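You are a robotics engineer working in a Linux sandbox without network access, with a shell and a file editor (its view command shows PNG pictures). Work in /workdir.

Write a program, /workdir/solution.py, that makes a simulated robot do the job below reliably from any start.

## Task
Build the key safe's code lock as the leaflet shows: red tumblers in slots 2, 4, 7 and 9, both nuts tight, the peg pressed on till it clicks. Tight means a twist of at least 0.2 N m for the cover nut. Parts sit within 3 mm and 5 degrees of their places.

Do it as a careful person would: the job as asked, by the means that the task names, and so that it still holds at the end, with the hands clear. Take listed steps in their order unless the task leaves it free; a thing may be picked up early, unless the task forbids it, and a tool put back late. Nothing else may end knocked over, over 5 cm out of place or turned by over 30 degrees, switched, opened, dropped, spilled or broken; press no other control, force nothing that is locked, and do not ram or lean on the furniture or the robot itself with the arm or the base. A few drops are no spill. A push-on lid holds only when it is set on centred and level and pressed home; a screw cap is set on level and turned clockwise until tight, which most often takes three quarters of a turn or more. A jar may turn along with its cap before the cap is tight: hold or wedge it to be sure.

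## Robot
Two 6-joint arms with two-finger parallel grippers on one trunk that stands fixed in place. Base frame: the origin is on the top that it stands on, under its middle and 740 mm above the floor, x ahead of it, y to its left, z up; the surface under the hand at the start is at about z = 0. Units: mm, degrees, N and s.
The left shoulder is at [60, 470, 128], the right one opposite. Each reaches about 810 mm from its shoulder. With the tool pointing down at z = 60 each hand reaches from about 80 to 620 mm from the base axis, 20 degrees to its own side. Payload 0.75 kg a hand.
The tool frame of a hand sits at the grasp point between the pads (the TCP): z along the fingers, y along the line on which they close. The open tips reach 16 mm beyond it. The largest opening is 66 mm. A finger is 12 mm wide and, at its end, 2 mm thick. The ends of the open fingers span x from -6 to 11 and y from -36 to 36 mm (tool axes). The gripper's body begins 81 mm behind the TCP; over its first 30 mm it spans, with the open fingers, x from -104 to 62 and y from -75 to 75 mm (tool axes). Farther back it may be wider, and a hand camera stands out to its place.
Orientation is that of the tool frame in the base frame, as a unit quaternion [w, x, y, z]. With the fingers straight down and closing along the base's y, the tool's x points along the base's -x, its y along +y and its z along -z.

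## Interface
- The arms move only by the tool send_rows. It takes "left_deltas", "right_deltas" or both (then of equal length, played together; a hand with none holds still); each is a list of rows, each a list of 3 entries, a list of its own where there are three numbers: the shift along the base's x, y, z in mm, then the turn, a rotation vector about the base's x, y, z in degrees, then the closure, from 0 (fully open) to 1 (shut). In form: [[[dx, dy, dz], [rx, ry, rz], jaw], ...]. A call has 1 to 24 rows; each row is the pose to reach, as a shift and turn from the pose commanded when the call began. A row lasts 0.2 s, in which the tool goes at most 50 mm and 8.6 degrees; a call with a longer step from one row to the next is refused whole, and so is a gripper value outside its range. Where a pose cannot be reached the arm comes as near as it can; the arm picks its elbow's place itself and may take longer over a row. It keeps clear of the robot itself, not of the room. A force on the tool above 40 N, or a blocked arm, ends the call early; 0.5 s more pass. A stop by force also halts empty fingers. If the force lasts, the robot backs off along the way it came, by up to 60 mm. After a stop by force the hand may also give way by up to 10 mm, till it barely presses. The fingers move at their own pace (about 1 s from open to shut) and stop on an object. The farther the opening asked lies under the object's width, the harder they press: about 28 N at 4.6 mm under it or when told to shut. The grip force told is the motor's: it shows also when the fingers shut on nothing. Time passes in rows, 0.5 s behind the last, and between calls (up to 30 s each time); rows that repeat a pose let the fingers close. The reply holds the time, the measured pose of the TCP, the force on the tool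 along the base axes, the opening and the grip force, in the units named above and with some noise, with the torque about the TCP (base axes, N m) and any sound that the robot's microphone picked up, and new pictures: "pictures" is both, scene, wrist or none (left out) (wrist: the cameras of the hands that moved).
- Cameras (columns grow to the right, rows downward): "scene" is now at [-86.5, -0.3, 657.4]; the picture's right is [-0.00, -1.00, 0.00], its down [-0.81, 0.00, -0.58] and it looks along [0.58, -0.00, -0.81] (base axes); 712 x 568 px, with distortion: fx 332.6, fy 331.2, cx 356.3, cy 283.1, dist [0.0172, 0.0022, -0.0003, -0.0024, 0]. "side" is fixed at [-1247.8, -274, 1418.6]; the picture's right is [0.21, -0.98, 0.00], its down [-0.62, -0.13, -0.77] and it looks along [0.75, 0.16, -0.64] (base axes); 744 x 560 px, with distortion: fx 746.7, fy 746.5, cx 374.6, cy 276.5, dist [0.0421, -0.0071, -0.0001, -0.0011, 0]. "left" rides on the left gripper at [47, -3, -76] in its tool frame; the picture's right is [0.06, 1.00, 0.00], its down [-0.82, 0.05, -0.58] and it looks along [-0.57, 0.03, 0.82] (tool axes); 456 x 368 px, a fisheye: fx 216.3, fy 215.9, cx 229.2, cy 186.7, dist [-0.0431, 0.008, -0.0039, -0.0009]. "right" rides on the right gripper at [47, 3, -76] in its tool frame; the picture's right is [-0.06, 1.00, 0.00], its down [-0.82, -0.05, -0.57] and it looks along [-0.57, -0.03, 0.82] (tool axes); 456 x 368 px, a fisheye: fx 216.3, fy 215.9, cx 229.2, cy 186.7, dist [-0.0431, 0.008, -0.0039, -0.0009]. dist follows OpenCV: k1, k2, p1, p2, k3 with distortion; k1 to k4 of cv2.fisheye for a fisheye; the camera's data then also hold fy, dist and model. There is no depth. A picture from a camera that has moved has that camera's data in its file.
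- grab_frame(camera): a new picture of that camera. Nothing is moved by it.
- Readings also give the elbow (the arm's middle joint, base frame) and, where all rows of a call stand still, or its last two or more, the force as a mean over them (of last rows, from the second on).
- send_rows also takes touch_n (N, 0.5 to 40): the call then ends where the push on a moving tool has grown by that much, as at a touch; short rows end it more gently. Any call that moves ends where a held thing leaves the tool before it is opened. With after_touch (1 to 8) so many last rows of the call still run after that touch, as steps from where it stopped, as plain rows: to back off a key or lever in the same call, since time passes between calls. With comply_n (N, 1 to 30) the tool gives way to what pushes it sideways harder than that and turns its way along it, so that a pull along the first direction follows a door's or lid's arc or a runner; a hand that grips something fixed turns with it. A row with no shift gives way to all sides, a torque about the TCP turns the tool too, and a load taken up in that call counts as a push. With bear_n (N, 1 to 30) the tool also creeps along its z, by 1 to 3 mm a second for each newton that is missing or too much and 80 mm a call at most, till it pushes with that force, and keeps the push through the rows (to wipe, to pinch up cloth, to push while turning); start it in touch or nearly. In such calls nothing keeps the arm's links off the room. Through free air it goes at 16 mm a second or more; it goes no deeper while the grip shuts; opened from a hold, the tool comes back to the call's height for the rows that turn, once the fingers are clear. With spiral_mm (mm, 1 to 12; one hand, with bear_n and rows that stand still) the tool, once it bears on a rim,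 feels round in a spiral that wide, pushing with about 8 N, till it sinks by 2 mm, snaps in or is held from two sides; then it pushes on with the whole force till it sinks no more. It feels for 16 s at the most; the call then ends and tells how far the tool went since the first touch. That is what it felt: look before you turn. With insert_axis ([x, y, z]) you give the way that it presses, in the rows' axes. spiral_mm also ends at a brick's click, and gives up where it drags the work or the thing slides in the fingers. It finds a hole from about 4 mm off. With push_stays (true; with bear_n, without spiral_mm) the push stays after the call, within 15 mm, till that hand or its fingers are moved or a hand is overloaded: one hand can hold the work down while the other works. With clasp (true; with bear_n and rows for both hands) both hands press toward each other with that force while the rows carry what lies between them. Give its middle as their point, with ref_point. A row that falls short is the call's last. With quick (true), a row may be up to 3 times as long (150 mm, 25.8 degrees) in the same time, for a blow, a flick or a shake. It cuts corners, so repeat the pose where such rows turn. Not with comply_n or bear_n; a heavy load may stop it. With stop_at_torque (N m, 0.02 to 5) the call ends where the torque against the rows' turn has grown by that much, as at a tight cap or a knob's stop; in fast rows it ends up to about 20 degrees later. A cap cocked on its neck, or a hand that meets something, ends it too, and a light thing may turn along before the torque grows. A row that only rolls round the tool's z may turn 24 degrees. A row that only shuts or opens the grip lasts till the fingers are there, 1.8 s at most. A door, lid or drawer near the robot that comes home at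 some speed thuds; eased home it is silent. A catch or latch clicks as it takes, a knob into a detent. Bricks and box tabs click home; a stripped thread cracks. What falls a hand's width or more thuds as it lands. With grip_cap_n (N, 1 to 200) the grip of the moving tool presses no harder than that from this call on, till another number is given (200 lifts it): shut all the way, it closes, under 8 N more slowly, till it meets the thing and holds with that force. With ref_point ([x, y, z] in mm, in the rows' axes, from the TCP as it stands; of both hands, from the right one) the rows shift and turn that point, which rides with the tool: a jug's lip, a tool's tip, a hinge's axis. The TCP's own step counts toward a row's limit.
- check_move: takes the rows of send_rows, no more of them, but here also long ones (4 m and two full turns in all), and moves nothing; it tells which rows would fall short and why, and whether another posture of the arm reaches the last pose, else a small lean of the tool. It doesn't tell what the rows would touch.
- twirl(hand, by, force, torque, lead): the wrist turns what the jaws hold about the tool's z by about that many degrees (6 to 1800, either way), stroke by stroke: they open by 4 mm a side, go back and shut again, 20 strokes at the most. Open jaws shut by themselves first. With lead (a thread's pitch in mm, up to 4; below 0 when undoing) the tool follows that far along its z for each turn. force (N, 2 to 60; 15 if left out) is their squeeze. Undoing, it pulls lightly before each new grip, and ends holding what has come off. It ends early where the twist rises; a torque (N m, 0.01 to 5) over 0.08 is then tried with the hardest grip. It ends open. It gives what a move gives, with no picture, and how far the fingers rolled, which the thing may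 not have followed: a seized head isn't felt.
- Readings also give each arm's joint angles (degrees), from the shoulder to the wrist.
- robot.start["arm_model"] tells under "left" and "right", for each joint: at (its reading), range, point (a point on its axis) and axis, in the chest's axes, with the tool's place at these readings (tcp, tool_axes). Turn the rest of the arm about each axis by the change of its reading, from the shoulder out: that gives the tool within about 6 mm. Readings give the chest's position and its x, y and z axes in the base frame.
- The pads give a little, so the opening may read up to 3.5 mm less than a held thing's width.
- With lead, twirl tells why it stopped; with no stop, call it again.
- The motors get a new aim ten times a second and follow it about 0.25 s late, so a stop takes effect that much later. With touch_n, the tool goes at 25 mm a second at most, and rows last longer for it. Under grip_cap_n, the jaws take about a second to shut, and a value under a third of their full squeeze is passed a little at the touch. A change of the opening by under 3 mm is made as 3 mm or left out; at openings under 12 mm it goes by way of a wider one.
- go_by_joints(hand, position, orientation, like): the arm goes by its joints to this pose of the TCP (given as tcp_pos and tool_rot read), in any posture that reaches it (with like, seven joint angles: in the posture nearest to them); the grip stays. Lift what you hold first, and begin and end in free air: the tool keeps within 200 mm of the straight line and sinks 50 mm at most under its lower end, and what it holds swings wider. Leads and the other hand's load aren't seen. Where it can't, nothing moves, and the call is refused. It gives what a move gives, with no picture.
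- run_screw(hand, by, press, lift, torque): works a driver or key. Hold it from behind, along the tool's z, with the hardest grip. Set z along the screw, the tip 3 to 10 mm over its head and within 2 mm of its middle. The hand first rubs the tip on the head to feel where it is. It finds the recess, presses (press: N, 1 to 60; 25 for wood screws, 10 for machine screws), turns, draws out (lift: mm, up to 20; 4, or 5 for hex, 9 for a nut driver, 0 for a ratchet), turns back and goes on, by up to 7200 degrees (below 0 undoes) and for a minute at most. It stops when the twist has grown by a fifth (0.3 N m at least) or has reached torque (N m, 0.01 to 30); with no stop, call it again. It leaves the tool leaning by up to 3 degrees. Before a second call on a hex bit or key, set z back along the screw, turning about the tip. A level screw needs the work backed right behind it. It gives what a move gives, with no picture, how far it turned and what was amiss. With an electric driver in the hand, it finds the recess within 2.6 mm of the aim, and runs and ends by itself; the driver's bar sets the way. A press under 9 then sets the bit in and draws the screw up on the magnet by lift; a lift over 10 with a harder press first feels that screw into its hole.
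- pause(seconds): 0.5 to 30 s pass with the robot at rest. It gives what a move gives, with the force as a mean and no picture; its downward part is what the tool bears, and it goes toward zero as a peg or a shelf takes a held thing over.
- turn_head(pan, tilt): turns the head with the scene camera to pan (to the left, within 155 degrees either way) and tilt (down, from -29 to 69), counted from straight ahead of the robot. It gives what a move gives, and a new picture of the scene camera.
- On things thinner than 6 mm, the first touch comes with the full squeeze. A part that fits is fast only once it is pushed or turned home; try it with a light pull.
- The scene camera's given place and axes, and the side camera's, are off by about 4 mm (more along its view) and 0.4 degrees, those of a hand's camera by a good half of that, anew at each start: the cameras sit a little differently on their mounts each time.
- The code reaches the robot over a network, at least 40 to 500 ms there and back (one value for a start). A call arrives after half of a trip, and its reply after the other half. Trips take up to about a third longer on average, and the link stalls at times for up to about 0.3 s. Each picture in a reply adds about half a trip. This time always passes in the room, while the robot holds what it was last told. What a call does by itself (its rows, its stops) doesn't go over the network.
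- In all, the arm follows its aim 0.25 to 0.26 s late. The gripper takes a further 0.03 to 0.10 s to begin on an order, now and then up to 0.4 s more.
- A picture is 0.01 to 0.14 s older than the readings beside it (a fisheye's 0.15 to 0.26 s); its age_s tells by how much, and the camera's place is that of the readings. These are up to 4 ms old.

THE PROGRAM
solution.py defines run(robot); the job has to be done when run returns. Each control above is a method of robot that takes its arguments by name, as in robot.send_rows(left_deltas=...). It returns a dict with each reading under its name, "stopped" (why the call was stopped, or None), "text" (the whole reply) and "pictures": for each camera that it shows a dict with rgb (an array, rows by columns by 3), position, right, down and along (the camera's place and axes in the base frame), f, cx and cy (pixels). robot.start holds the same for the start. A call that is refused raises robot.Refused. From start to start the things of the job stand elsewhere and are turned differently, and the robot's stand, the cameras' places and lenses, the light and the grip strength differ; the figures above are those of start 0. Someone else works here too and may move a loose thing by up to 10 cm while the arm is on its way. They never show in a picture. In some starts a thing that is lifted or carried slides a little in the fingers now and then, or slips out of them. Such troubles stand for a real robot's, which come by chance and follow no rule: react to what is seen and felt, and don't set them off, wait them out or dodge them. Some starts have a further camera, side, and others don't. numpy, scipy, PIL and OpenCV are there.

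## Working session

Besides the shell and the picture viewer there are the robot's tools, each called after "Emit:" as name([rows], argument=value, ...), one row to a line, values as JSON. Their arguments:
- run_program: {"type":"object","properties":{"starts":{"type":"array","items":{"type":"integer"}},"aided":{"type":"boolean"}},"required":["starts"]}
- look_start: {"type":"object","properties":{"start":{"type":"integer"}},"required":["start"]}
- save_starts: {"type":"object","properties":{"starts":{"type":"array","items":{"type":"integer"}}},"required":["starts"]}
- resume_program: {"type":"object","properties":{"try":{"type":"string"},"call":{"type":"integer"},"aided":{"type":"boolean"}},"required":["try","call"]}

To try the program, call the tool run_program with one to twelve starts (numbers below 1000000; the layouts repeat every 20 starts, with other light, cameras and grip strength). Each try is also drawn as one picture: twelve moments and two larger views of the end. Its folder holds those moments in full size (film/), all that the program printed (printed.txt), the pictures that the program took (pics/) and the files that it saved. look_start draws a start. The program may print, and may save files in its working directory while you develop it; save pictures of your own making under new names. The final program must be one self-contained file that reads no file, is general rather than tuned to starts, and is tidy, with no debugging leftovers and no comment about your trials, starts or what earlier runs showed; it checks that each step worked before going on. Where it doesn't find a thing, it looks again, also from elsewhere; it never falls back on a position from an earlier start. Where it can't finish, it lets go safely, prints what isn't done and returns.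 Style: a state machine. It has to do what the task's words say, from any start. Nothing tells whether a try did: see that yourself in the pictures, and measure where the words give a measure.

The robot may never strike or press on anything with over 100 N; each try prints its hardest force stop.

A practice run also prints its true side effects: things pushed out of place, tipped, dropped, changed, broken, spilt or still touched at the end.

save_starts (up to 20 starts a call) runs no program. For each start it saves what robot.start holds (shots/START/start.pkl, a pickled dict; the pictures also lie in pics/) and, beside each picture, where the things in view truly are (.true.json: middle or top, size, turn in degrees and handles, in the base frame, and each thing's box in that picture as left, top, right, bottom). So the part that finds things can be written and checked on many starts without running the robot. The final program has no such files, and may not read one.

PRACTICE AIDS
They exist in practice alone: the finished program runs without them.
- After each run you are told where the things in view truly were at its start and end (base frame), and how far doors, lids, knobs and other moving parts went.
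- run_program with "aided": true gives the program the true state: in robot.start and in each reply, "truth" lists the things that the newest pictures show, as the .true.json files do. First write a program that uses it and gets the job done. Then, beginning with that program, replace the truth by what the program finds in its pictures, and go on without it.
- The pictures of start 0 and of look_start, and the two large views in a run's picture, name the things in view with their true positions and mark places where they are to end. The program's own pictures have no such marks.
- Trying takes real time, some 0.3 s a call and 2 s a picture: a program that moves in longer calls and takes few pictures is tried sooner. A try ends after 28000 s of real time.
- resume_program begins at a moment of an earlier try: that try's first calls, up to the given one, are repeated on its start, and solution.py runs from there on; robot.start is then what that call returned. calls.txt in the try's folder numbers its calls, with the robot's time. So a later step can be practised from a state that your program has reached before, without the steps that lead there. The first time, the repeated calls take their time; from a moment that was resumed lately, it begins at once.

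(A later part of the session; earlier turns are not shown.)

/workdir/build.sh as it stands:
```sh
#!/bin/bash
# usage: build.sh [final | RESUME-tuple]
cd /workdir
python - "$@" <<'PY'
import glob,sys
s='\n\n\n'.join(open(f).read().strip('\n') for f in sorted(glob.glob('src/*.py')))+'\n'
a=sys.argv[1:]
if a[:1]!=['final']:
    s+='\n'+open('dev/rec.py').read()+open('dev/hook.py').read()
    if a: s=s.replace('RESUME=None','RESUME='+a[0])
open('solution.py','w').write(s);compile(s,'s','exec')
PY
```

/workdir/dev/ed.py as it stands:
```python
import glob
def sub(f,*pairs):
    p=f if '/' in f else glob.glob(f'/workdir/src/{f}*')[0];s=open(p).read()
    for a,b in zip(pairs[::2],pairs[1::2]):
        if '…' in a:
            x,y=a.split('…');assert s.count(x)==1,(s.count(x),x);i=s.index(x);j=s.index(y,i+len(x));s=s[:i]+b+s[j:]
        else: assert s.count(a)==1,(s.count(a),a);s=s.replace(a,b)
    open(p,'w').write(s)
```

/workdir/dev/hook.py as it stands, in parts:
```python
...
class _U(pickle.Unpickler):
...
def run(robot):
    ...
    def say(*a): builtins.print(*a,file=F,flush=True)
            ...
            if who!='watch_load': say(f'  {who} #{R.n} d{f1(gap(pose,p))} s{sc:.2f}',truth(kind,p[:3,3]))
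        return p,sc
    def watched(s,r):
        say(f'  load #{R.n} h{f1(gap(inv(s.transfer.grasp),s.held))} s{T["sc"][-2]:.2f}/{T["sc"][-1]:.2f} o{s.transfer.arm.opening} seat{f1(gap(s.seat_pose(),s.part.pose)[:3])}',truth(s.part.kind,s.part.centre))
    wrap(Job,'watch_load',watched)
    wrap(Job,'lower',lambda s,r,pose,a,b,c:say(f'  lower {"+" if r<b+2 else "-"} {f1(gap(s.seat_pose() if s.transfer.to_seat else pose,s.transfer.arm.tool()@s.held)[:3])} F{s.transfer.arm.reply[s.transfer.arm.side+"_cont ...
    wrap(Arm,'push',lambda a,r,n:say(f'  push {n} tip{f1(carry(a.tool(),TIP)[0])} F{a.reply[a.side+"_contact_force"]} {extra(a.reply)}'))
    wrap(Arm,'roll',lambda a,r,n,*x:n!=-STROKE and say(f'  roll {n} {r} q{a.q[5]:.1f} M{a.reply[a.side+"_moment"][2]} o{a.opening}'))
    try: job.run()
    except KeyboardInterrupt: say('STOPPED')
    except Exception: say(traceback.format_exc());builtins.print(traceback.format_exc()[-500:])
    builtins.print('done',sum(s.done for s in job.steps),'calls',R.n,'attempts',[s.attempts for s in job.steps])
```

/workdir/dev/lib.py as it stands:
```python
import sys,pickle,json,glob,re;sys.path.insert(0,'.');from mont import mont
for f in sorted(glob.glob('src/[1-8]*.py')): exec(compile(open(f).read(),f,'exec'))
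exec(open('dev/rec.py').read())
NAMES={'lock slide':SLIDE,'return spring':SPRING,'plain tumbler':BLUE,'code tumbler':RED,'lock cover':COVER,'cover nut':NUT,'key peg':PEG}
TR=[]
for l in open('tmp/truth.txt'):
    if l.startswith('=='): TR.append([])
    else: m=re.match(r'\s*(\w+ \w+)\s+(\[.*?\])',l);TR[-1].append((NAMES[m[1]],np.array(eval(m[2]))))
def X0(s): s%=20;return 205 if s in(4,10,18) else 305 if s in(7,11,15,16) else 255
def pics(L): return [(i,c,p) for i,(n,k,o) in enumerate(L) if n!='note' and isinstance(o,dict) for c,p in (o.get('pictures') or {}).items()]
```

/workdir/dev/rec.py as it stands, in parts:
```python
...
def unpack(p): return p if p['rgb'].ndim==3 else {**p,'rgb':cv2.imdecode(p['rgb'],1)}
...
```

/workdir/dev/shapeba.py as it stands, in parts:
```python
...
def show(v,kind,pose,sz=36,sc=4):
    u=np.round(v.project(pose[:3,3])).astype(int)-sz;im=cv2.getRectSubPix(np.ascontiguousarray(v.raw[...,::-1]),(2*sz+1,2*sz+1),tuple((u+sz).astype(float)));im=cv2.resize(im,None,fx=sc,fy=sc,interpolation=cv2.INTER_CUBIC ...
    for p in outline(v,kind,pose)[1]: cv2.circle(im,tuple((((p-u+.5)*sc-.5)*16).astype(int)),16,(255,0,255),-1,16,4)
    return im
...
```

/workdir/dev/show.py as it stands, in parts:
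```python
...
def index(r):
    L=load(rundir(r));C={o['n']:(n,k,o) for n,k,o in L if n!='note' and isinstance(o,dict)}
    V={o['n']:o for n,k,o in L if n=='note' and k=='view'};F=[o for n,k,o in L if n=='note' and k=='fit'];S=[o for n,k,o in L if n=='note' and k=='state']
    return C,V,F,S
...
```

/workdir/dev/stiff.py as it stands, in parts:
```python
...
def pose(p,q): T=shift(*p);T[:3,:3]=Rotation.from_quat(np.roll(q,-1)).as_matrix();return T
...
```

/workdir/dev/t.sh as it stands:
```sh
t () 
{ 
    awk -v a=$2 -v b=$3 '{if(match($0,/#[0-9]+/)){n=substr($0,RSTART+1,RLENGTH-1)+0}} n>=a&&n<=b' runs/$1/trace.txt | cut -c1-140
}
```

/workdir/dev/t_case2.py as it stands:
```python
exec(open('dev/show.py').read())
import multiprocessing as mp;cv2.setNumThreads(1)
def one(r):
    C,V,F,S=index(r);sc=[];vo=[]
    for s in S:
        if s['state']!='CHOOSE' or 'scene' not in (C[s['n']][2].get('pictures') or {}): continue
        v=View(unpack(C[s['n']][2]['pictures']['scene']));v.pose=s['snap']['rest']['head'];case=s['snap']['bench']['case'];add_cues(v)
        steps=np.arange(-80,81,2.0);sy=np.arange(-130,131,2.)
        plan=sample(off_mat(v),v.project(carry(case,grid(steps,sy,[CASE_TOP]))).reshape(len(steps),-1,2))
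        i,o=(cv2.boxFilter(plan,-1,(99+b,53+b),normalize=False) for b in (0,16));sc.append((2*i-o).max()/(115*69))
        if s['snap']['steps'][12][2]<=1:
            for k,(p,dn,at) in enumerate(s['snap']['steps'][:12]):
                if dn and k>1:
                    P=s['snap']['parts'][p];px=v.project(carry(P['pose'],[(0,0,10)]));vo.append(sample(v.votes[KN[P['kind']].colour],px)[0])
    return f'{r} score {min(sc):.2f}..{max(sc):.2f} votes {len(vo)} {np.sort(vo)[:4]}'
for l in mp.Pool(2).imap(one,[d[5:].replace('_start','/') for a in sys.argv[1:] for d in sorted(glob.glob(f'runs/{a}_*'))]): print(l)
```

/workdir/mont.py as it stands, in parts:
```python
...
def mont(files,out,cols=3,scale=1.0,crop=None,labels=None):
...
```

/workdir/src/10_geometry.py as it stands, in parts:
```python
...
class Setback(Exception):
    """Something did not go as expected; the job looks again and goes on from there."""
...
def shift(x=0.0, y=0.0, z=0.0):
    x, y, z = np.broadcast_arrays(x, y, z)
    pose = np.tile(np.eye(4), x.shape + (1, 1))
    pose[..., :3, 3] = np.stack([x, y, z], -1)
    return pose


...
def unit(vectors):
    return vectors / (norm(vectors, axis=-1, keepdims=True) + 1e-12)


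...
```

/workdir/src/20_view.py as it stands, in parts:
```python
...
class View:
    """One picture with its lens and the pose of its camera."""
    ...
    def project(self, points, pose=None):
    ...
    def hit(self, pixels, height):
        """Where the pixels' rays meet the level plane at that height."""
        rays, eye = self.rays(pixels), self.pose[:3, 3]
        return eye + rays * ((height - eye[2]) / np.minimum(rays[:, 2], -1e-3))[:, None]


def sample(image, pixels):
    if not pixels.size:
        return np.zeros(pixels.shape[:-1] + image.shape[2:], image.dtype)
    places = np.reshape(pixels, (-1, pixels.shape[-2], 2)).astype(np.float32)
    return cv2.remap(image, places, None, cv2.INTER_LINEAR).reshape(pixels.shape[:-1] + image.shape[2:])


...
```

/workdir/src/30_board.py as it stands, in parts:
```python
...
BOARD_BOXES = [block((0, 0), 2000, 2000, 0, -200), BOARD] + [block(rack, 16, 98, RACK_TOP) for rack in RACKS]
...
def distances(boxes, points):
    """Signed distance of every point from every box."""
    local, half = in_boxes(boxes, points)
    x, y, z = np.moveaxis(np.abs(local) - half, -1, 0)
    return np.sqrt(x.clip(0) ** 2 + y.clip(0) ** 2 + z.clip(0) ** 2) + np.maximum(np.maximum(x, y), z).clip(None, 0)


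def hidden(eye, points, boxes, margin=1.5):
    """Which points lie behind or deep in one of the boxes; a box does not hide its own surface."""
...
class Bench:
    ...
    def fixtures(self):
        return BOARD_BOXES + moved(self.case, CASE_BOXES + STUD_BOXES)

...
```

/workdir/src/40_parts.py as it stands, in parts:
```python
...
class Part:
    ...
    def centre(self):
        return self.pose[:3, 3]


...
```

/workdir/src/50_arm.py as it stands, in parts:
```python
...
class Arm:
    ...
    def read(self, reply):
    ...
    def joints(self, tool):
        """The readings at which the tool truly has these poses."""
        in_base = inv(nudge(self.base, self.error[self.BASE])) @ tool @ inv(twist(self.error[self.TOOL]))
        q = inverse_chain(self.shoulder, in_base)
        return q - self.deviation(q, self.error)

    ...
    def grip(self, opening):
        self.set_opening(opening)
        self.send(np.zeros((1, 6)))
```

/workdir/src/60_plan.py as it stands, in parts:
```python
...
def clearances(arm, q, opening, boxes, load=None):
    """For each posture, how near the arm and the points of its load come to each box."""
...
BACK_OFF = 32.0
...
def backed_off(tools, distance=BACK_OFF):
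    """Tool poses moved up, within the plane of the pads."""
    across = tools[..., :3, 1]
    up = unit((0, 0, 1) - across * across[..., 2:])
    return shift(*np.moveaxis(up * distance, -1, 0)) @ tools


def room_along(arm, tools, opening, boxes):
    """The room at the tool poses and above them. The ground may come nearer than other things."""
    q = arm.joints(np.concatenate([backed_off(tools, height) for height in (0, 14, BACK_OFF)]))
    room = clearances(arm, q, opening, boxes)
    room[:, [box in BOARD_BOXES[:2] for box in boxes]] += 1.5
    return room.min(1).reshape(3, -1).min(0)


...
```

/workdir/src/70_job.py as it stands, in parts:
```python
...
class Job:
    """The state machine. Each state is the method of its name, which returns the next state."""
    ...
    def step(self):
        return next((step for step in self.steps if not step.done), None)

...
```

View /workdir/tmp/a.png

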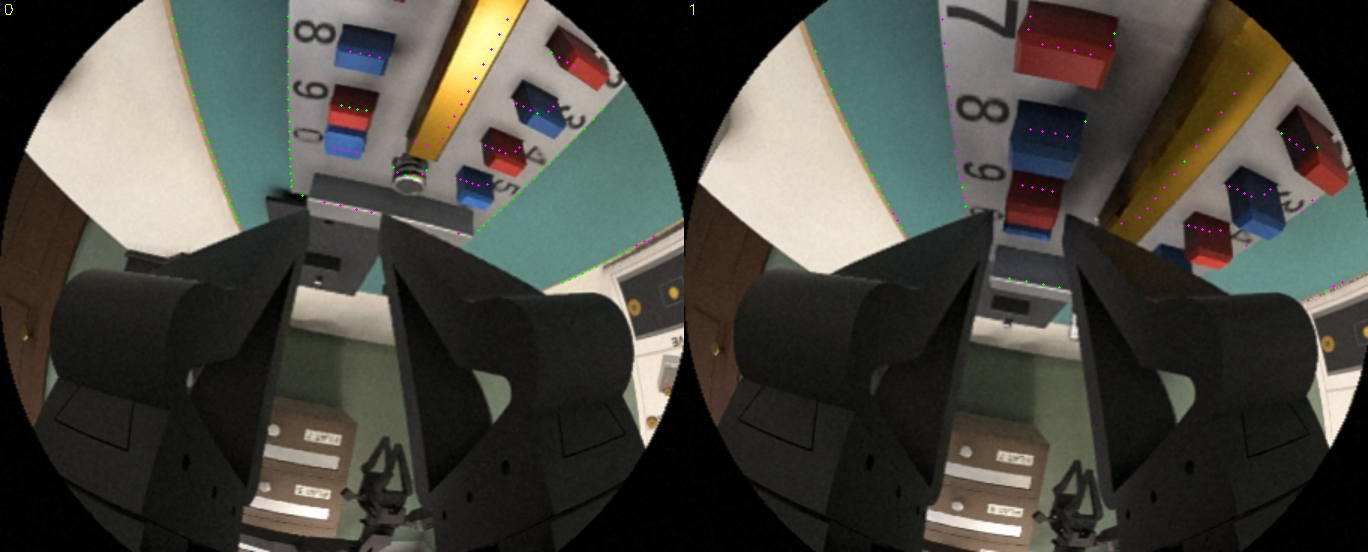

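```bash
cd /workdir && cat > tmp/e.py <<'EOF'
import sys; sys.path.insert(0,'dev')
from ed import sub
sub('30','''        seen[seen] = ~hidden(view.pose[:3, 3], points[seen], boxes)
''','''        seen[seen] = ~hidden(view.pose[:3, 3], points[seen], boxes)
        seen[seen] = (distances(boxes, points[seen])[len(self.fixtures()):] > 1.5).all(0)  # not round filled seats
''')
sub('60','''def room_along(arm, tools, opening, boxes):…def effort_at''','''def room_along(arm, tools, opening, boxes, heights=(0, 14, BACK_OFF)):
    """The room at the tool poses and above them. The ground may come nearer than other things."""
    q = arm.joints(np.concatenate([backed_off(tools, height) for height in heights]))
    room = clearances(arm, q, opening, boxes)
    room[:, [box in BOARD_BOXES[:2] for box in boxes]] += 1.5
    return room.min(1).reshape(len(heights), -1).min(0)


''',
'''        for slack, extra in ((14, 0), (7, 1)):
''','''        if len(chosen):  # the shut fingers must not catch a neighbour too
            chosen = chosen[room_along(arm, tools[chosen], pinch.width, boxes, [0]) > margin]
        for slack, extra in ((14, 0), (7, 1)):
''')
EOF
python tmp/e.py; echo 't>3500 or job.step.name=="cover" and state=="INSPECT"' > dev/stop.txt; ./build.sh "[('040_start68',280)]"; cat dev/t_plan.py | head -30
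```

```text
exec(open('dev/lib.py').read())
def bench_of(s):
    o=pickle.load(open(f'shots/{s}/start.pkl','rb'))
    B=Bench();v=View(o['pictures']['scene']);b=B.find_base(v);add_cues(v);x0=X0(s)
    T=[t for f in glob.glob(f'shots/{s}/pics/*.true.json') for t in json.load(open(f))] 
    return o,B,v,b,x0
for s in map(int,sys.argv[1:]):
    o,B,v,b,x0=bench_of(s)
    lines=open('tmp/truth.txt').read().split('== start')[s+1].split('\n')[1:]
    for (k,c),l in zip(TR[s],lines):
        c=c-[x0,0,0];yaw,tilt=map(float,re.search(r'\] \[.*?\] (\S+) (\S+)',l).groups())
        if tilt==0: P=shift(*c)@turn(Z,yaw+90*(k in(RED,BLUE,COVER)))
        elif k is NUT: P=shift(*c)@turn(Z,90*(s==18))@turn(X,tilt)
        else: P=match(B,[v],[v.votes[k.colour]],k,c,False)[0].pose;P[:2,3]=c[:2];P[2,3]=c[2] if tilt_of(P)>45 else P[2,3]
        B.parts.append(Part(k,P))
    class F: start=o
    arms=[Arm(F,h,b) for h in('left','right')];out=[];t=time.time()
    for p in B.parts:
        seat={RED:shift(*SLOTS[4],41),BLUE:shift(*SLOTS[5],41),SLIDE:shift(*CHANNEL,39)@turn(Z,90),SPRING:shift(*POCKET,40),COVER:shift(0,0,67),NUT:shift(0,83*np.sign(p.centre[1]+150),70),PEG:shift(0,0,88)}[p.kind]
        bx=B.boxes(p)+furniture(b,max(228,(carry(p.pose,p.kind.corners)@[1,0,-.53]).max()))+(moved(shift(0,0,67),COVER.boxes) if p.kind in(NUT,PEG) else [])
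        pl=plan_transfer(arms,p,seat,bx,2.5)
        if pl is None: out.append(f'NONE {p.kind.name}{p.centre.round()}')
        elif not pl.to_seat or pl.cost>3: out.append(f'{p.kind.name[:5]}{p.centre.astype(int)} {pl.arm.side[0]} {"seat" if pl.to_seat else "STAGE"} c{pl.cost:.1f} t{tilt_of(p.pose@pl.grasp):.0f}/{tilt_of(pl.goal@pl.grasp):.0f};')
    print(s,round(time.time()-t),*out)
```

Emit:
resume_program(try="040_start68", call=280)

```text
start 68: the program ran to its end; ended at 578 s after 38 calls; force stops 0; side effects: none; picture: runs/044_start68/film.png
truly, at the start (base frame, mm): lock slide middle [359.0, 209.0, 24.0], turned -139.0 degrees; return spring middle [409.0, -56.0, 25.0], turned 144.0 degrees; plain tumbler middle [396.0, 273.0, 26.0], turned 23.0 degrees; code tumbler middle [281.0, 370.0, 4.0], turned 63.0 degrees; plain tumbler middle [166.0, 217.0, 26.0], turned -105.0 degrees; code tumbler middle [130.0, 198.0, 14.0], turned 155.0 degrees; plain tumbler middle [324.0, 145.0, 26.0], turned 0.0 degrees; plain tumbler middle [112.0, -64.0, 14.0], turned 116.0 degrees; code tumbler middle [300.0, 150.0, 26.0], turned -90.0 degrees; plain tumbler middle [124.0, 141.0, 14.0], turned -75.0 degrees; code tumbler middle [179.0, 340.0, 26.0], turned 9.0 degrees; plain tumbler middle [357.0, 371.0, 7.0], turned 4.0 degrees; lock cover middle [225.0, -235.0, 33.0], turned -90.0 degrees; cover nut middle [355.0, -216.0, 19.0], turned -101.0 degrees; cover nut middle [308.0, -288.0, 19.0], turned -45.0 degrees; key peg middle [350.0, -328.0, 21.0], turned 143.0 degrees
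truly, at the end (base frame, mm): lock slide middle [255.0, 11.0, 36.0], turned 90.0 degrees; return spring middle [255.0, -55.0, 37.0], turned 162.0 degrees; plain tumbler middle [227.0, 0.0, 38.0], turned 90.0 degrees; code tumbler middle [227.0, -25.0, 38.0], turned 90.0 degrees; plain tumbler middle [227.0, 49.0, 38.0], turned -90.0 degrees; code tumbler middle [283.0, -25.0, 38.0], turned -90.0 degrees; plain tumbler middle [283.0, 50.0, 38.0], turned 90.0 degrees; plain tumbler middle [283.0, 0.0, 38.0], turned 90.0 degrees; code tumbler middle [283.0, 25.0, 38.0], turned -90.0 degrees; plain tumbler middle [283.0, -51.0, 38.0], turned -90.0 degrees; code tumbler middle [227.0, 25.0, 38.0], turned 89.0 degrees; plain tumbler middle [227.0, -50.0, 38.0], turned -91.0 degrees; lock cover middle [225.0, -235.0, 33.0], turned -90.0 degrees; cover nut middle [355.0, -216.0, 19.0], turned -101.0 degrees; cover nut middle [308.0, -288.0, 19.0], turned -45.0 degrees; key peg middle [349.0, -330.0, 21.0], turned -147.0 degrees
done 12 calls 318 attempts [2, 2, 2, 2, 2, 2, 2, 2, 2, 2, 2, 5, 1, 0, 0, 0]
```

```bash
cd /workdir && cat > tmp/e.py <<'EOF'
import sys; sys.path.insert(0,'dev')
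from ed import sub
sub('dev/hook.py','''    try: job.run()
''','''    fault=eval(open('/workdir/dev/fault.txt').read());rng=np.random.default_rng(int(os.getcwd().split('start')[1].split('_')[0]));hit=set();b0=Job.bring
    def bring(s,pose):
        if s.transfer.to_seat and s.step.name not in hit:
            hit.add(s.step.name)
            if rng.random()<fault.get(s.step.kind.name,0):
                back=unit((s.part.centre-pose[:3,3])*(1,1,0))*rng.uniform(0,55)+(*rng.normal(0,3,2),rng.uniform(0,10))
                b0(s,shift(*back)@pose);say('!! TEST RELEASE',s.step.name,f1(s.part.centre));s.transfer.arm.grip(s.transfer.width+6);s.transfer.arm.grip(s.transfer.width+6)
                raise Setback('released')
        b0(s,pose)
    Job.bring=bring
    try: job.run()
''')
EOF
python tmp/e.py; echo '{}' > dev/fault.txt; ./build.sh "[('042_start68',366)]"; tail -2 runs/042_start68/calls.txt
```

```text
365 647.0 s send_rows
366 649.5 s send_rows
```

Emit:
resume_program(try="042_start68", call=366)

```text
start 68: the program ran to its end; ended at 722 s after 36 calls; force stops 0; side effects: none; picture: runs/045_start68/film.png
truly, at the start (base frame, mm): lock slide middle [359.0, 209.0, 24.0], turned -139.0 degrees; return spring middle [409.0, -56.0, 25.0], turned 144.0 degrees; plain tumbler middle [396.0, 273.0, 26.0], turned 23.0 degrees; code tumbler middle [281.0, 370.0, 4.0], turned 63.0 degrees; plain tumbler middle [166.0, 217.0, 26.0], turned -105.0 degrees; code tumbler middle [130.0, 198.0, 14.0], turned 155.0 degrees; plain tumbler middle [324.0, 145.0, 26.0], turned 0.0 degrees; plain tumbler middle [112.0, -64.0, 14.0], turned 116.0 degrees; code tumbler middle [300.0, 150.0, 26.0], turned -90.0 degrees; plain tumbler middle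 [124.0, 141.0, 14.0], turned -75.0 degrees; code tumbler middle [179.0, 340.0, 26.0], turned 9.0 degrees; plain tumbler middle [357.0, 371.0, 7.0], turned 4.0 degrees; lock cover middle [225.0, -235.0, 33.0], turned -90.0 degrees; cover nut middle [355.0, -216.0, 19.0], turned -101.0 degrees; cover nut middle [308.0, -288.0, 19.0], turned -45.0 degrees; key peg middle [350.0, -328.0, 21.0], turned 143.0 degrees
truly, at the end (base frame, mm): lock slide middle [255.0, 11.0, 36.0], turned 90.0 degrees; return spring middle [255.0, -55.0, 37.0], turned 162.0 degrees; plain tumbler middle [227.0, 0.0, 38.0], turned 90.0 degrees; code tumbler middle [227.0, -25.0, 38.0], turned 90.0 degrees; plain tumbler middle [227.0, 49.0, 38.0], turned -90.0 degrees; code tumbler middle [283.0, -25.0, 38.0], turned -90.0 degrees; plain tumbler middle [283.0, 50.0, 38.0], turned 90.0 degrees; plain tumbler middle [283.0, 0.0, 38.0], turned 90.0 degrees; code tumbler middle [283.0, 25.0, 38.0], turned -90.0 degrees; plain tumbler middle [283.0, -51.0, 38.0], turned -90.0 degrees; code tumbler middle [227.0, 25.0, 38.0], turned 89.0 degrees; plain tumbler middle [224.0, -57.0, 42.0], turned 9.0 degrees; lock cover middle [225.0, -235.0, 33.0], turned -90.0 degrees; cover nut middle [355.0, -216.0, 19.0], turned -101.0 degrees; cover nut middle [308.0, -288.0, 19.0], turned -45.0 degrees; key peg middle [349.0, -330.0, 21.0], turned -147.0 degrees
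done 12 calls 402 attempts [2, 2, 2, 2, 2, 5, 2, 2, 2, 2, 2, 9, 1, 0, 0, 0]
```

```bash
cd /workdir && . dev/t.sh; t 045_start68 360 410 | cut -c1-110; python - <<'EOF'
exec(open('dev/show.py').read())
C,V,F,S=index('045/68');ims=[]
for n in C:
    p=(C[n][2].get('pictures') or {}).get('scene')
    if p is not None and n>366:
        v=View(unpack(p));v.pose=S[-1]['snap']['rest']['head'];c=v.project(np.array([0,0,37.]));ims.append(cv2.resize(cv2.getRectSubPix(unpack(p)['rgb'][...,::-1].copy(),(130,80),c.tolist()),None,fx=5,fy=5,interpolation=cv2.INTER_CUBIC))
mont(ims,'tmp/a.png',2)
EOF
```

```text
WAKE #366 t0 [slide] 
SURVEY #366 t0 [cover] 
CHOOSE #368 t654 [tumbler 9] 
CHECK #368 t654 [tumbler 9] 
  check #370 d[0 0 0 0 0 0] s0.00 
!! the tumbler 9 does not sit right
  check #370 d[0 0 0 0 0 0] s0.00 
INSPECT #370 t661 [tumbler 9] red tumbler [-29.9 -23 38]
SURVEY #372 t664 [tumbler 9] 
CHOOSE #374 t668 [tumbler 9] 
INSPECT #374 t668 [tumbler 9] red tumbler [115.1 -29.8 19]
  found #376 red tumbler [117.2 -29.9 16.1] t90 s0.95 
PLAN #376 t675 [tumbler 9] 
PICK #376 t675 [tumbler 9] left w14 o28 c5.7 tilt 50/40 seat pad[0 3.5 -7]
  follow_part #378 d[0.5 1.1 -0.1 -0.2 -0.1 0.4] s0.97 
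  reg #379 NONE
  follow_part #379 d[0 0 -0.3 0.2 0.1 -0.4] s0.84 
  load #381 h[-0.7 0 -1.2 -0.1 0.4 0.2] s0.95/0.95 o12.8 seat[145.9 -4.2 5.4] 
SEAT #381 t688 [tumbler 9] 
  load #383 h[-0.5 0 -1.3 0.1 -1.6 -0.3] s0.98/0.98 o12.8 seat[-2.4 -1.8 36.4] 
  load #384 h[-0.5 0 -1.2 0 -0.1 0.2] s0.89/0.89 o12.8 seat[-1 -1.8 21.8] 
  load #385 h[-0.5 0 -1.2 0 -0.1 0.1] s0.96/0.96 o12.8 seat[0.3 -1.2 16.7] 
  lower - [1.5 -1.8 14.1] F[-1.0, 5.0, 9.9]
  load #388 h[-1 0 -1.4 0 -2.6 -0.1] s0.99/0.99 o12.8 seat[-1.1 0.7 13.7] 
  lower - [-2 -3.1 13.6] F[-1.3, 2.1, 9.0]
  load #391 h[-1.1 0 -1.5 0 -3.5 -0.2] s0.80/0.80 o12.8 seat[-0.3 -0.4 16.3] 
  lower + [0 0.2 5.6] F[0.9, -0.7, 3.4]
  lower + [-0.3 -0.5 1.5] F[0.7, -1.0, 3.2]
  load #395 h[-0.6 0 -1.2 0 -0.2 -0.1] s0.98/0.98 o12.8 seat[-0.2 -0.9 2.1] 
CHECK #397 t708 [tumbler 9] 
  check #400 d[-0.3 0 -0.2 -0.1 0.6 0.5] s0.96 
SURVEY #400 t719 [cover] 
CHOOSE #402 t722 [cover] 
STOPPED
```

View /workdir/tmp/a.png

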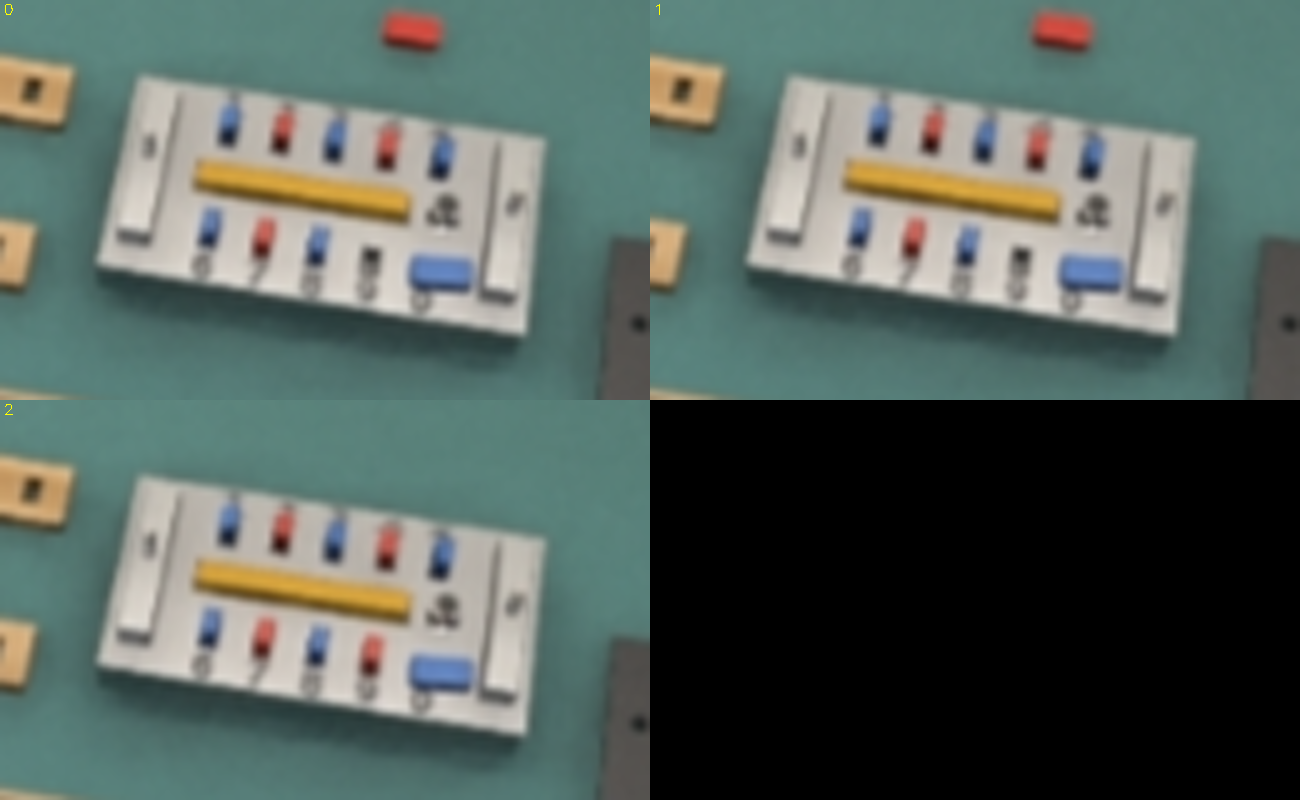

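```bash
cd /workdir && sed -i "s/px=v.project(carry(P\['pose'\],\[(0,0,10)\]));vo.append(sample(v.votes\[KN\[P\['kind'\]\].colour\],px)\[0\])/px=v.project(P['pose'][:3,3]+[(0,0,10),(0,12.5,6),(0,-12.5,6),(18,0,10),(-22,0,4)]);vo.append((sample(v.votes[KN[P['kind']].colour],px)*(1,-1,-1,-1,-1)).min())/" dev/t_case2.py; timeout 560 python dev/t_case2.py 045 041 040 039 038 035 | awk '{printf "%s %s %s %s; ", $1,$5,$6,$7}'
```

```text
045/68 28 [-1 -1; 041/67 55 [0.85 0.9; 041/68 55 [1 1; 041/69 63 [1 1; 041/72 55 [1 1; 041/75 55 [0.91 0.93; 041/76 55 [1 1; 041/77 57 [1 1; 041/78 55 [1 1; 040/67 55 [0.83 0.88; 040/68 45 [1 1; 040/69 26 [-1 -1; 040/70 55 [0.89 0.92; 040/71 55 [0.91 0.92; 040/72 55 [1 1; 040/73 58 [0.83 0.85; 040/74 55 [1 1; 039/60 55 [0.81 0.84; 039/61 64 [0.93 0.95; 039/62 55 [0.84 0.92; 039/63 57 [0.95 0.96; 039/64 55 [0.61 0.65; 039/65 55 [1 1; 039/66 55 [0.97 0.97; 038/49 61 [0.99 0.99; 038/54 55 [0.86 0.9; 038/55 55 [1 1; 038/56 55 [0.97 0.97; 038/57 57 [0.98 0.98; 038/58 58 [0.99 1; 038/59 55 [1 1; 035/47 55 [1 1; 035/48 55 [1 1; 035/49 63 [1 1; 035/50 55 [0.99 1; 035/51 55 [1 1; 035/52 55 [0.98 0.98; 035/53 55 [0.94 0.96; 
```

```bash
cd /workdir && cat > tmp/e.py <<'EOF'
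import sys; sys.path.insert(0,'dev')
from ed import sub
sub('70','''                if sample(view.votes[step.kind.colour], view.project(step.part.centre[None] + (0, 0, 10))) < 0:
''','''                on, *beside = sample(view.votes[step.kind.colour], view.project(step.part.centre + ON_AND_BESIDE))
                if on < 0 or max(beside) > 0:
''','''STILL = np.diag''','''ON_AND_BESIDE = np.array([(0, 0, 10), (0, 12.5, 6), (0, -12.5, 6), (18, 0, 10), (-22, 0, 4)])  # a seated tumbler
STILL = np.diag''')
EOF
python tmp/e.py; echo 't>3800' > dev/stop.txt; echo '{"slide":.6,"spring":.6,"red tumbler":.4,"blue tumbler":.5,"cover":.6,"nut":.5,"peg":.7}' > dev/fault.txt; ./build.sh
```

```text
(no output)
```

Emit:
run_program(starts=[80,81,82,83,84,85,87])

```text
start 80: the program ran to its end; ended at 1256 s after 384 calls; force stops 0; side effects: none; picture: runs/046_start80/film.png
truly, at the start (base frame, mm): lock slide middle [416.0, -181.0, 24.0], turned -24.0 degrees; return spring middle [397.0, 124.0, 25.0], turned 28.0 degrees; plain tumbler middle [329.0, 371.0, 4.0], turned 177.0 degrees; code tumbler middle [342.0, 250.0, 26.0], turned 65.0 degrees; plain tumbler middle [163.0, 331.0, 26.0], turned -99.0 degrees; code tumbler middle [245.0, 275.0, 26.0], turned -170.0 degrees; plain tumbler middle [259.0, 185.0, 26.0], turned -20.0 degrees; plain tumbler middle [206.0, 121.0, 26.0], turned -105.0 degrees; code tumbler middle [274.0, 224.0, 26.0], turned 156.0 degrees; plain tumbler middle [111.0, 283.0, 7.0], turned 96.0 degrees; code tumbler middle [238.0, 141.0, 26.0], turned -153.0 degrees; plain tumbler middle [289.0, 342.0, 26.0], turned 131.0 degrees; lock cover middle [225.0, -235.0, 33.0], turned -90.0 degrees; cover nut middle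 [401.0, 56.0, 19.0], turned -105.0 degrees; cover nut middle [418.0, -287.0, 19.0], turned 5.0 degrees; key peg middle [324.0, -144.0, 21.0], turned -3.0 degrees
truly, at the end (base frame, mm): lock slide middle [255.0, 11.0, 36.0], turned 90.0 degrees; return spring middle [259.0, -49.0, 45.0], turned -61.0 degrees; plain tumbler middle [329.0, 371.0, 4.0], turned 177.0 degrees; code tumbler middle [342.0, 250.0, 26.0], turned 65.0 degrees; plain tumbler middle [163.0, 331.0, 26.0], turned -99.0 degrees; code tumbler middle [245.0, 275.0, 26.0], turned -170.0 degrees; plain tumbler middle [259.0, 185.0, 26.0], turned -20.0 degrees; plain tumbler middle [206.0, 121.0, 26.0], turned -105.0 degrees; code tumbler middle [274.0, 224.0, 26.0], turned 156.0 degrees; plain tumbler middle [111.0, 283.0, 7.0], turned 96.0 degrees; code tumbler middle [238.0, 141.0, 26.0], turned -153.0 degrees; plain tumbler middle [289.0, 342.0, 26.0], turned 131.0 degrees; lock cover middle [225.0, -235.0, 33.0], turned -90.0 degrees; cover nut middle [401.0, 56.0, 19.0], turned -105.0 degrees; cover nut middle [418.0, -287.0, 19.0], turned 5.0 degrees; key peg middle [324.0, -146.0, 21.0], turned -73.0 degrees
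done 1 calls 384 attempts [2, 139, 0, 0, 0, 0, 0, 0, 0, 0, 0, 0, 0, 0, 0, 0]

start 81: the program ran to its end; ended at 1844 s after 877 calls; force stops 0; side effects: none; picture: runs/046_start81/film.png
truly, at the start (base frame, mm): lock slide middle [382.0, 150.0, 24.0], turned 126.0 degrees; return spring middle [340.0, -45.0, 25.0], turned 21.0 degrees; plain tumbler middle [288.0, 382.0, 4.0], turned -82.0 degrees; code tumbler middle [423.0, 257.0, 26.0], turned 51.0 degrees; plain tumbler middle [199.0, 375.0, 4.0], turned -9.0 degrees; code tumbler middle [111.0, 170.0, 14.0], turned -52.0 degrees; plain tumbler middle [270.0, 272.0, 26.0], turned 91.0 degrees; plain tumbler middle [153.0, 255.0, 26.0], turned -63.0 degrees; code tumbler middle [348.0, 341.0, 26.0], turned -142.0 degrees; plain tumbler middle [146.0, 85.0, 26.0], turned -72.0 degrees; code tumbler middle [124.0, 1.0, 7.0], turned 80.0 degrees; plain tumbler middle [264.0, 303.0, 26.0], turned -88.0 degrees; lock cover middle [225.0, -235.0, 33.0], turned -90.0 degrees; cover nut middle [351.0, 72.0, 19.0], turned 105.0 degrees; cover nut middle [314.0, -276.0, 19.0], turned -16.0 degrees; key peg middle [362.0, -267.0, 21.0], turned 1.0 degrees
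truly, at the end (base frame, mm): lock slide middle [255.0, 11.0, 36.0], turned 90.0 degrees; return spring middle [255.0, -55.0, 37.0], turned -19.0 degrees; plain tumbler middle [227.0, -50.0, 38.0], turned 90.0 degrees; code tumbler middle [283.0, -25.0, 38.0], turned 90.0 degrees; plain tumbler middle [283.0, -1.0, 38.0], turned 90.0 degrees; code tumbler middle [227.0, 25.0, 38.0], turned -90.0 degrees; plain tumbler middle [283.0, 50.0, 38.0], turned 90.0 degrees; code tumbler middle [227.0, -25.0, 38.0], turned -90.0 degrees; plain tumbler middle [227.0, 50.0, 38.0], turned 89.0 degrees; lock cover middle [255.0, 0.0, 66.0], turned -90.0 degrees; cover nut middle [255.0, 83.0, 64.0], turned -9.0 degrees; cover nut middle [255.0, -83.0, 64.0], turned -1.0 degrees; key peg middle [256.0, 0.0, 85.0], turned -27.0 degrees; letter box door of flat 7 middle [212.0, -596.0, 267.0], turned to 0.0 degrees (shut 0.0, open 88.0); letter flap of flat 7 middle [212.0, -596.0, 300.0], turned to -0.0 degrees (shut 0.0, open 80.0); letter box door of flat 5 middle [212.0, -596.0, 392.0], turned to 0.0 degrees (shut 0.0, open 88.0)
truly, parts that move: letter box door of flat 7 turns from 0 (shut) to 88 (open) degrees: 0 at the start, 0 to 0 on the way, 0 at the end; letter flap of flat 7 turns from 0 (shut) to 80 (open) degrees: -0 at the start, -0 to -0 on the way, -0 at the end; letter box door of flat 5 turns from 0 (shut) to 88 (open) degrees: 0 at the start, 0 to 0 on the way, 0 at the end
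done 16 calls 877 attempts [6, 17, 2, 2, 2, 4, 6, 7, 2, 6, 3, 7, 2, 5, 2, 2]

start 82: the program ran to its end; ended at 1655 s after 707 calls; force stops 0; side effects: none; picture: runs/046_start82/film.png
truly, at the start (base frame, mm): lock slide middle [441.0, -54.0, 24.0], turned 72.0 degrees; return spring middle [373.0, 162.0, 25.0], turned -113.0 degrees; plain tumbler middle [259.0, 267.0, 26.0], turned -180.0 degrees; code tumbler middle [397.0, 239.0, 26.0], turned -178.0 degrees; plain tumbler middle [191.0, 344.0, 26.0], turned 134.0 degrees; code tumbler middle [142.0, 125.0, 26.0], turned 51.0 degrees; plain tumbler middle [324.0, 152.0, 26.0], turned -85.0 degrees; plain tumbler middle [173.0, 13.0, 26.0], turned -75.0 degrees; code tumbler middle [360.0, 227.0, 26.0], turned 21.0 degrees; plain tumbler middle [202.0, 119.0, 26.0], turned -4.0 degrees; code tumbler middle [162.0, 272.0, 26.0], turned -51.0 degrees; plain tumbler middle [348.0, 273.0, 26.0], turned 68.0 degrees; lock cover middle [225.0, -235.0, 33.0], turned -90.0 degrees; cover nut middle [336.0, 39.0, 19.0], turned 106.0 degrees; cover nut middle [390.0, -272.0, 19.0], turned -97.0 degrees; key peg middle [303.0, -125.0, 21.0], turned 2.0 degrees
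truly, at the end (base frame, mm): lock slide middle [255.0, 11.0, 36.0], turned 90.0 degrees; return spring middle [255.0, -55.0, 37.0], turned -131.0 degrees; plain tumbler middle [227.0, 49.0, 38.0], turned 90.0 degrees; code tumbler middle [227.0, -25.0, 38.0], turned -90.0 degrees; plain tumbler middle [227.0, -50.0, 38.0], turned 90.0 degrees; code tumbler middle [283.0, 25.0, 38.0], turned 90.0 degrees; plain tumbler middle [283.0, -50.0, 38.0], turned -92.0 degrees; plain tumbler middle [283.0, 0.0, 38.0], turned 90.0 degrees; code tumbler middle [283.0, -25.0, 38.0], turned -90.0 degrees; plain tumbler middle [283.0, 50.0, 38.0], turned 90.0 degrees; code tumbler middle [227.0, 25.0, 38.0], turned 90.0 degrees; plain tumbler middle [227.0, 0.0, 38.0], turned -90.0 degrees; lock cover middle [255.0, -28.0, 77.0], turned -79.0 degrees; cover nut middle [336.0, 39.0, 19.0], turned 106.0 degrees; cover nut middle [390.0, -272.0, 19.0], turned -96.0 degrees; key peg middle [303.0, -126.0, 21.0], turned -68.0 degrees
done 12 calls 707 attempts [2, 2, 5, 7, 2, 6, 2, 5, 2, 7, 6, 5, 132, 0, 0, 0]

start 83: the program ran to its end; ended at 2132 s after 860 calls; force stops 0; side effects: none; picture: runs/046_start83/film.png
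truly, at the start (base frame, mm): lock slide middle [427.0, -22.0, 24.0], turned 51.0 degrees; return spring middle [393.0, -197.0, 25.0], turned -128.0 degrees; plain tumbler middle [341.0, 297.0, 26.0], turned 152.0 degrees; code tumbler middle [403.0, 380.0, 4.0], turned 7.0 degrees; plain tumbler middle [145.0, -62.0, 26.0], turned -93.0 degrees; code tumbler middle [169.0, 179.0, 26.0], turned 41.0 degrees; plain tumbler middle [323.0, 358.0, 14.0], turned 13.0 degrees; plain tumbler middle [122.0, 218.0, 4.0], turned -103.0 degrees; code tumbler middle [250.0, 216.0, 26.0], turned 58.0 degrees; plain tumbler middle [115.0, 14.0, 14.0], turned 159.0 degrees; code tumbler middle [154.0, 258.0, 26.0], turned 19.0 degrees; plain tumbler middle [252.0, 183.0, 26.0], turned -159.0 degrees; lock cover middle [225.0, -235.0, 33.0], turned -90.0 degrees; cover nut middle [410.0, -125.0, 19.0], turned -117.0 degrees; cover nut middle [381.0, -304.0, 19.0], turned 13.0 degrees; key peg middle [329.0, -360.0, 13.0], turned -103.0 degrees
truly, at the end (base frame, mm): lock slide middle [255.0, 11.0, 36.0], turned 90.0 degrees; return spring middle [255.0, -55.0, 37.0], turned -71.0 degrees; plain tumbler middle [226.0, 50.0, 38.0], turned -90.0 degrees; code tumbler middle [227.0, -25.0, 38.0], turned -89.0 degrees; plain tumbler middle [283.0, 0.0, 38.0], turned -90.0 degrees; code tumbler middle [283.0, 26.0, 38.0], turned 90.0 degrees; plain tumbler middle [227.0, 1.0, 38.0], turned 90.0 degrees; plain tumbler middle [227.0, -49.0, 38.0], turned 90.0 degrees; code tumbler middle [282.0, -24.0, 38.0], turned 90.0 degrees; plain tumbler middle [283.0, -50.0, 38.0], turned 90.0 degrees; code tumbler middle [227.0, 25.0, 38.0], turned 91.0 degrees; plain tumbler middle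 [283.0, 50.0, 38.0], turned -90.0 degrees; lock cover middle [255.0, -1.0, 66.0], turned -90.0 degrees; cover nut middle [255.0, -83.0, 64.0], turned -13.0 degrees; cover nut middle [255.0, 83.0, 64.0], turned 1.0 degrees; key peg middle [255.0, -1.0, 85.0], turned -179.0 degrees
done 16 calls 860 attempts [9, 5, 2, 2, 2, 5, 2, 2, 2, 9, 8, 3, 2, 6, 9, 8]

start 84: the program ran to its end; ended at 1317 s after 641 calls; force stops 0; side effects: none; picture: runs/046_start84/film.png
truly, at the start (base frame, mm): lock slide middle [298.0, -10.0, 24.0], turned -95.0 degrees; return spring middle [358.0, -178.0, 25.0], turned -21.0 degrees; plain tumbler middle [297.0, 308.0, 26.0], turned -54.0 degrees; code tumbler middle [217.0, 154.0, 26.0], turned 136.0 degrees; plain tumbler middle [77.0, 31.0, 14.0], turned 20.0 degrees; code tumbler middle [93.0, 197.0, 26.0], turned 117.0 degrees; plain tumbler middle [354.0, 258.0, 26.0], turned 24.0 degrees; plain tumbler middle [100.0, 162.0, 26.0], turned 143.0 degrees; code tumbler middle [300.0, 276.0, 26.0], turned 13.0 degrees; plain tumbler middle [81.0, 103.0, 14.0], turned 171.0 degrees; code tumbler middle [131.0, 96.0, 26.0], turned 143.0 degrees; plain tumbler middle [274.0, 221.0, 26.0], turned -85.0 degrees; lock cover middle [175.0, -235.0, 33.0], turned -90.0 degrees; cover nut middle [338.0, -8.0, 19.0], turned 29.0 degrees; cover nut middle [253.0, -339.0, 19.0], turned 29.0 degrees; key peg middle [348.0, -225.0, 21.0], turned -57.0 degrees
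truly, at the end (base frame, mm): lock slide middle [205.0, 11.0, 36.0], turned -90.0 degrees; return spring middle [204.0, -56.0, 37.0], turned 10.0 degrees; plain tumbler middle [177.0, -50.0, 38.0], turned -90.0 degrees; code tumbler middle [233.0, -25.0, 38.0], turned -90.0 degrees; code tumbler middle [176.0, 25.0, 38.0], turned -89.0 degrees; plain tumbler middle [177.0, -1.0, 38.0], turned 90.0 degrees; plain tumbler middle [232.0, -50.0, 38.0], turned 90.0 degrees; code tumbler middle [177.0, -25.0, 38.0], turned 90.0 degrees; plain tumbler middle [233.0, 0.0, 38.0], turned -90.0 degrees; code tumbler middle [233.0, 24.0, 38.0], turned -90.0 degrees; plain tumbler middle [177.0, 49.0, 38.0], turned -90.0 degrees; lock cover middle [205.0, 0.0, 66.0], turned -90.0 degrees; cover nut middle [205.0, 83.0, 64.0], turned 47.0 degrees; cover nut middle [205.0, -83.0, 64.0], turned 61.0 degrees; key peg middle [205.0, -1.0, 85.0], turned 15.0 degrees; letter box door of flat 7 middle [162.0, -596.0, 267.0], turned to 0.0 degrees (shut 0.0, open 88.0)
truly, parts that move: letter box door of flat 7 turns from 0 (shut) to 88 (open) degrees: 0 at the start, 0 to 0 on the way, 0 at the end
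done 16 calls 641 attempts [2, 2, 2, 2, 5, 2, 6, 2, 6, 2, 5, 6, 2, 6, 2, 2]

start 85: the program ran to its end; ended at 1522 s after 791 calls; force stops 0; side effects: none; picture: runs/046_start85/film.png
truly, at the start (base frame, mm): lock slide middle [382.0, -124.0, 24.0], turned -4.0 degrees; return spring middle [401.0, 156.0, 25.0], turned 91.0 degrees; plain tumbler middle [271.0, 306.0, 26.0], turned -7.0 degrees; code tumbler middle [266.0, 265.0, 26.0], turned 175.0 degrees; plain tumbler middle [179.0, -15.0, 26.0], turned 89.0 degrees; code tumbler middle [242.0, 120.0, 26.0], turned 120.0 degrees; plain tumbler middle [340.0, 341.0, 26.0], turned 51.0 degrees; plain tumbler middle [126.0, 209.0, 14.0], turned 169.0 degrees; code tumbler middle [324.0, 178.0, 26.0], turned 89.0 degrees; plain tumbler middle [112.0, 97.0, 7.0], turned -102.0 degrees; code tumbler middle [182.0, 347.0, 26.0], turned -53.0 degrees; plain tumbler middle [327.0, 133.0, 26.0], turned 118.0 degrees; lock cover middle [225.0, -235.0, 33.0], turned -90.0 degrees; cover nut middle [409.0, -204.0, 19.0], turned -154.0 degrees; cover nut middle [353.0, -337.0, 19.0], turned -121.0 degrees; key peg middle [403.0, -331.0, 21.0], turned -118.0 degrees
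truly, at the end (base frame, mm): lock slide middle [255.0, 11.0, 36.0], turned -90.0 degrees; return spring middle [254.0, -55.0, 37.0], turned 48.0 degrees; plain tumbler middle [227.0, 49.0, 38.0], turned -91.0 degrees; code tumbler middle [283.0, -26.0, 38.0], turned -90.0 degrees; plain tumbler middle [282.0, -1.0, 38.0], turned 90.0 degrees; code tumbler middle [283.0, 24.0, 38.0], turned -90.0 degrees; plain tumbler middle [227.0, -50.0, 38.0], turned 89.0 degrees; plain tumbler middle [282.0, -51.0, 38.0], turned -90.0 degrees; code tumbler middle [227.0, -26.0, 38.0], turned 90.0 degrees; plain tumbler middle [227.0, 0.0, 38.0], turned -90.0 degrees; code tumbler middle [227.0, 25.0, 38.0], turned -90.0 degrees; plain tumbler middle [283.0, 49.0, 38.0], turned 90.0 degrees; lock cover middle [255.0, -1.0, 66.0], turned -90.0 degrees; cover nut middle [255.0, 82.0, 64.0], turned -137.0 degrees; cover nut middle [254.0, -84.0, 64.0], turned -89.0 degrees; key peg middle [255.0, -1.0, 84.0], turned 153.0 degrees
done 16 calls 791 attempts [6, 4, 6, 2, 7, 6, 5, 4, 6, 5, 2, 5, 2, 5, 2, 6]

start 87: the program ran to its end; ended at 2058 s after 903 calls; force stops 0; side effects: none; picture: runs/046_start87/film.png
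truly, at the start (base frame, mm): lock slide middle [469.0, -2.0, 24.0], turned -175.0 degrees; return spring middle [474.0, 127.0, 25.0], turned -170.0 degrees; plain tumbler middle [373.0, 360.0, 14.0], turned -105.0 degrees; code tumbler middle [307.0, 320.0, 26.0], turned -23.0 degrees; plain tumbler middle [171.0, -57.0, 14.0], turned 50.0 degrees; code tumbler middle [174.0, 155.0, 14.0], turned -174.0 degrees; plain tumbler middle [443.0, 303.0, 26.0], turned -31.0 degrees; plain tumbler middle [164.0, 249.0, 14.0], turned -102.0 degrees; code tumbler middle [378.0, 109.0, 26.0], turned -64.0 degrees; plain tumbler middle [283.0, 247.0, 26.0], turned 168.0 degrees; code tumbler middle [228.0, 131.0, 26.0], turned 57.0 degrees; plain tumbler middle [423.0, 241.0, 26.0], turned -47.0 degrees; lock cover middle [275.0, -235.0, 33.0], turned -90.0 degrees; cover nut middle [441.0, -93.0, 19.0], turned 101.0 degrees; cover nut middle [473.0, -316.0, 19.0], turned 97.0 degrees; key peg middle [418.0, -325.0, 21.0], turned -174.0 degrees
truly, at the end (base frame, mm): lock cover middle [299.0, -7.0, 66.0], turned -87.0 degrees; cover nut middle [295.0, 77.0, 64.0], turned 90.0 degrees; cover nut middle [303.0, -89.0, 64.0], turned 106.0 degrees; key peg middle [299.0, -7.0, 84.0], turned -16.0 degrees; letter box door of flat 7 middle [262.0, -596.0, 267.0], turned to 0.0 degrees (shut 0.0, open 88.0)
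truly, parts that move: letter box door of flat 7 turns from 0 (shut) to 88 (open) degrees: 0 at the start, 0 to 0 on the way, 0 at the end; letter flap of flat 7 turns from 0 (shut) to 80 (open) degrees: -0 at the start, -0 to -0 on the way, -0 at the end; letter box lock of flat 7 turns from 0 (shut) to 90 (open) degrees: 0 at the start, 0 to 0 on the way, 0 at the end; letter box door of flat 8 turns from 0 (shut) to 88 (open) degrees: 0 at the start, 0 to 0 on the way, 0 at the end; letter flap of flat 8 turns from 0 (shut) to 80 (open) degrees: -0 at the start, -0 to -0 on the way, -0 at the end; letter box door of flat 5 turns from 0 (shut) to 88 (open) degrees: 0 at the start, 0 to 0 on the way, 0 at the end; letter flap of flat 5 turns from 0 (shut) to 80 (open) degrees: -0 at the start, -0 to -0 on the way, -0 at the end; letter box lock of flat 5 turns from 0 (shut) to 90 (open) degrees: 0 at the start, 0 to 0 on the way, 0 at the end
done 16 calls 903 attempts [5, 18, 2, 5, 2, 8, 2, 5, 6, 2, 2, 2, 51, 5, 2, 2]
```

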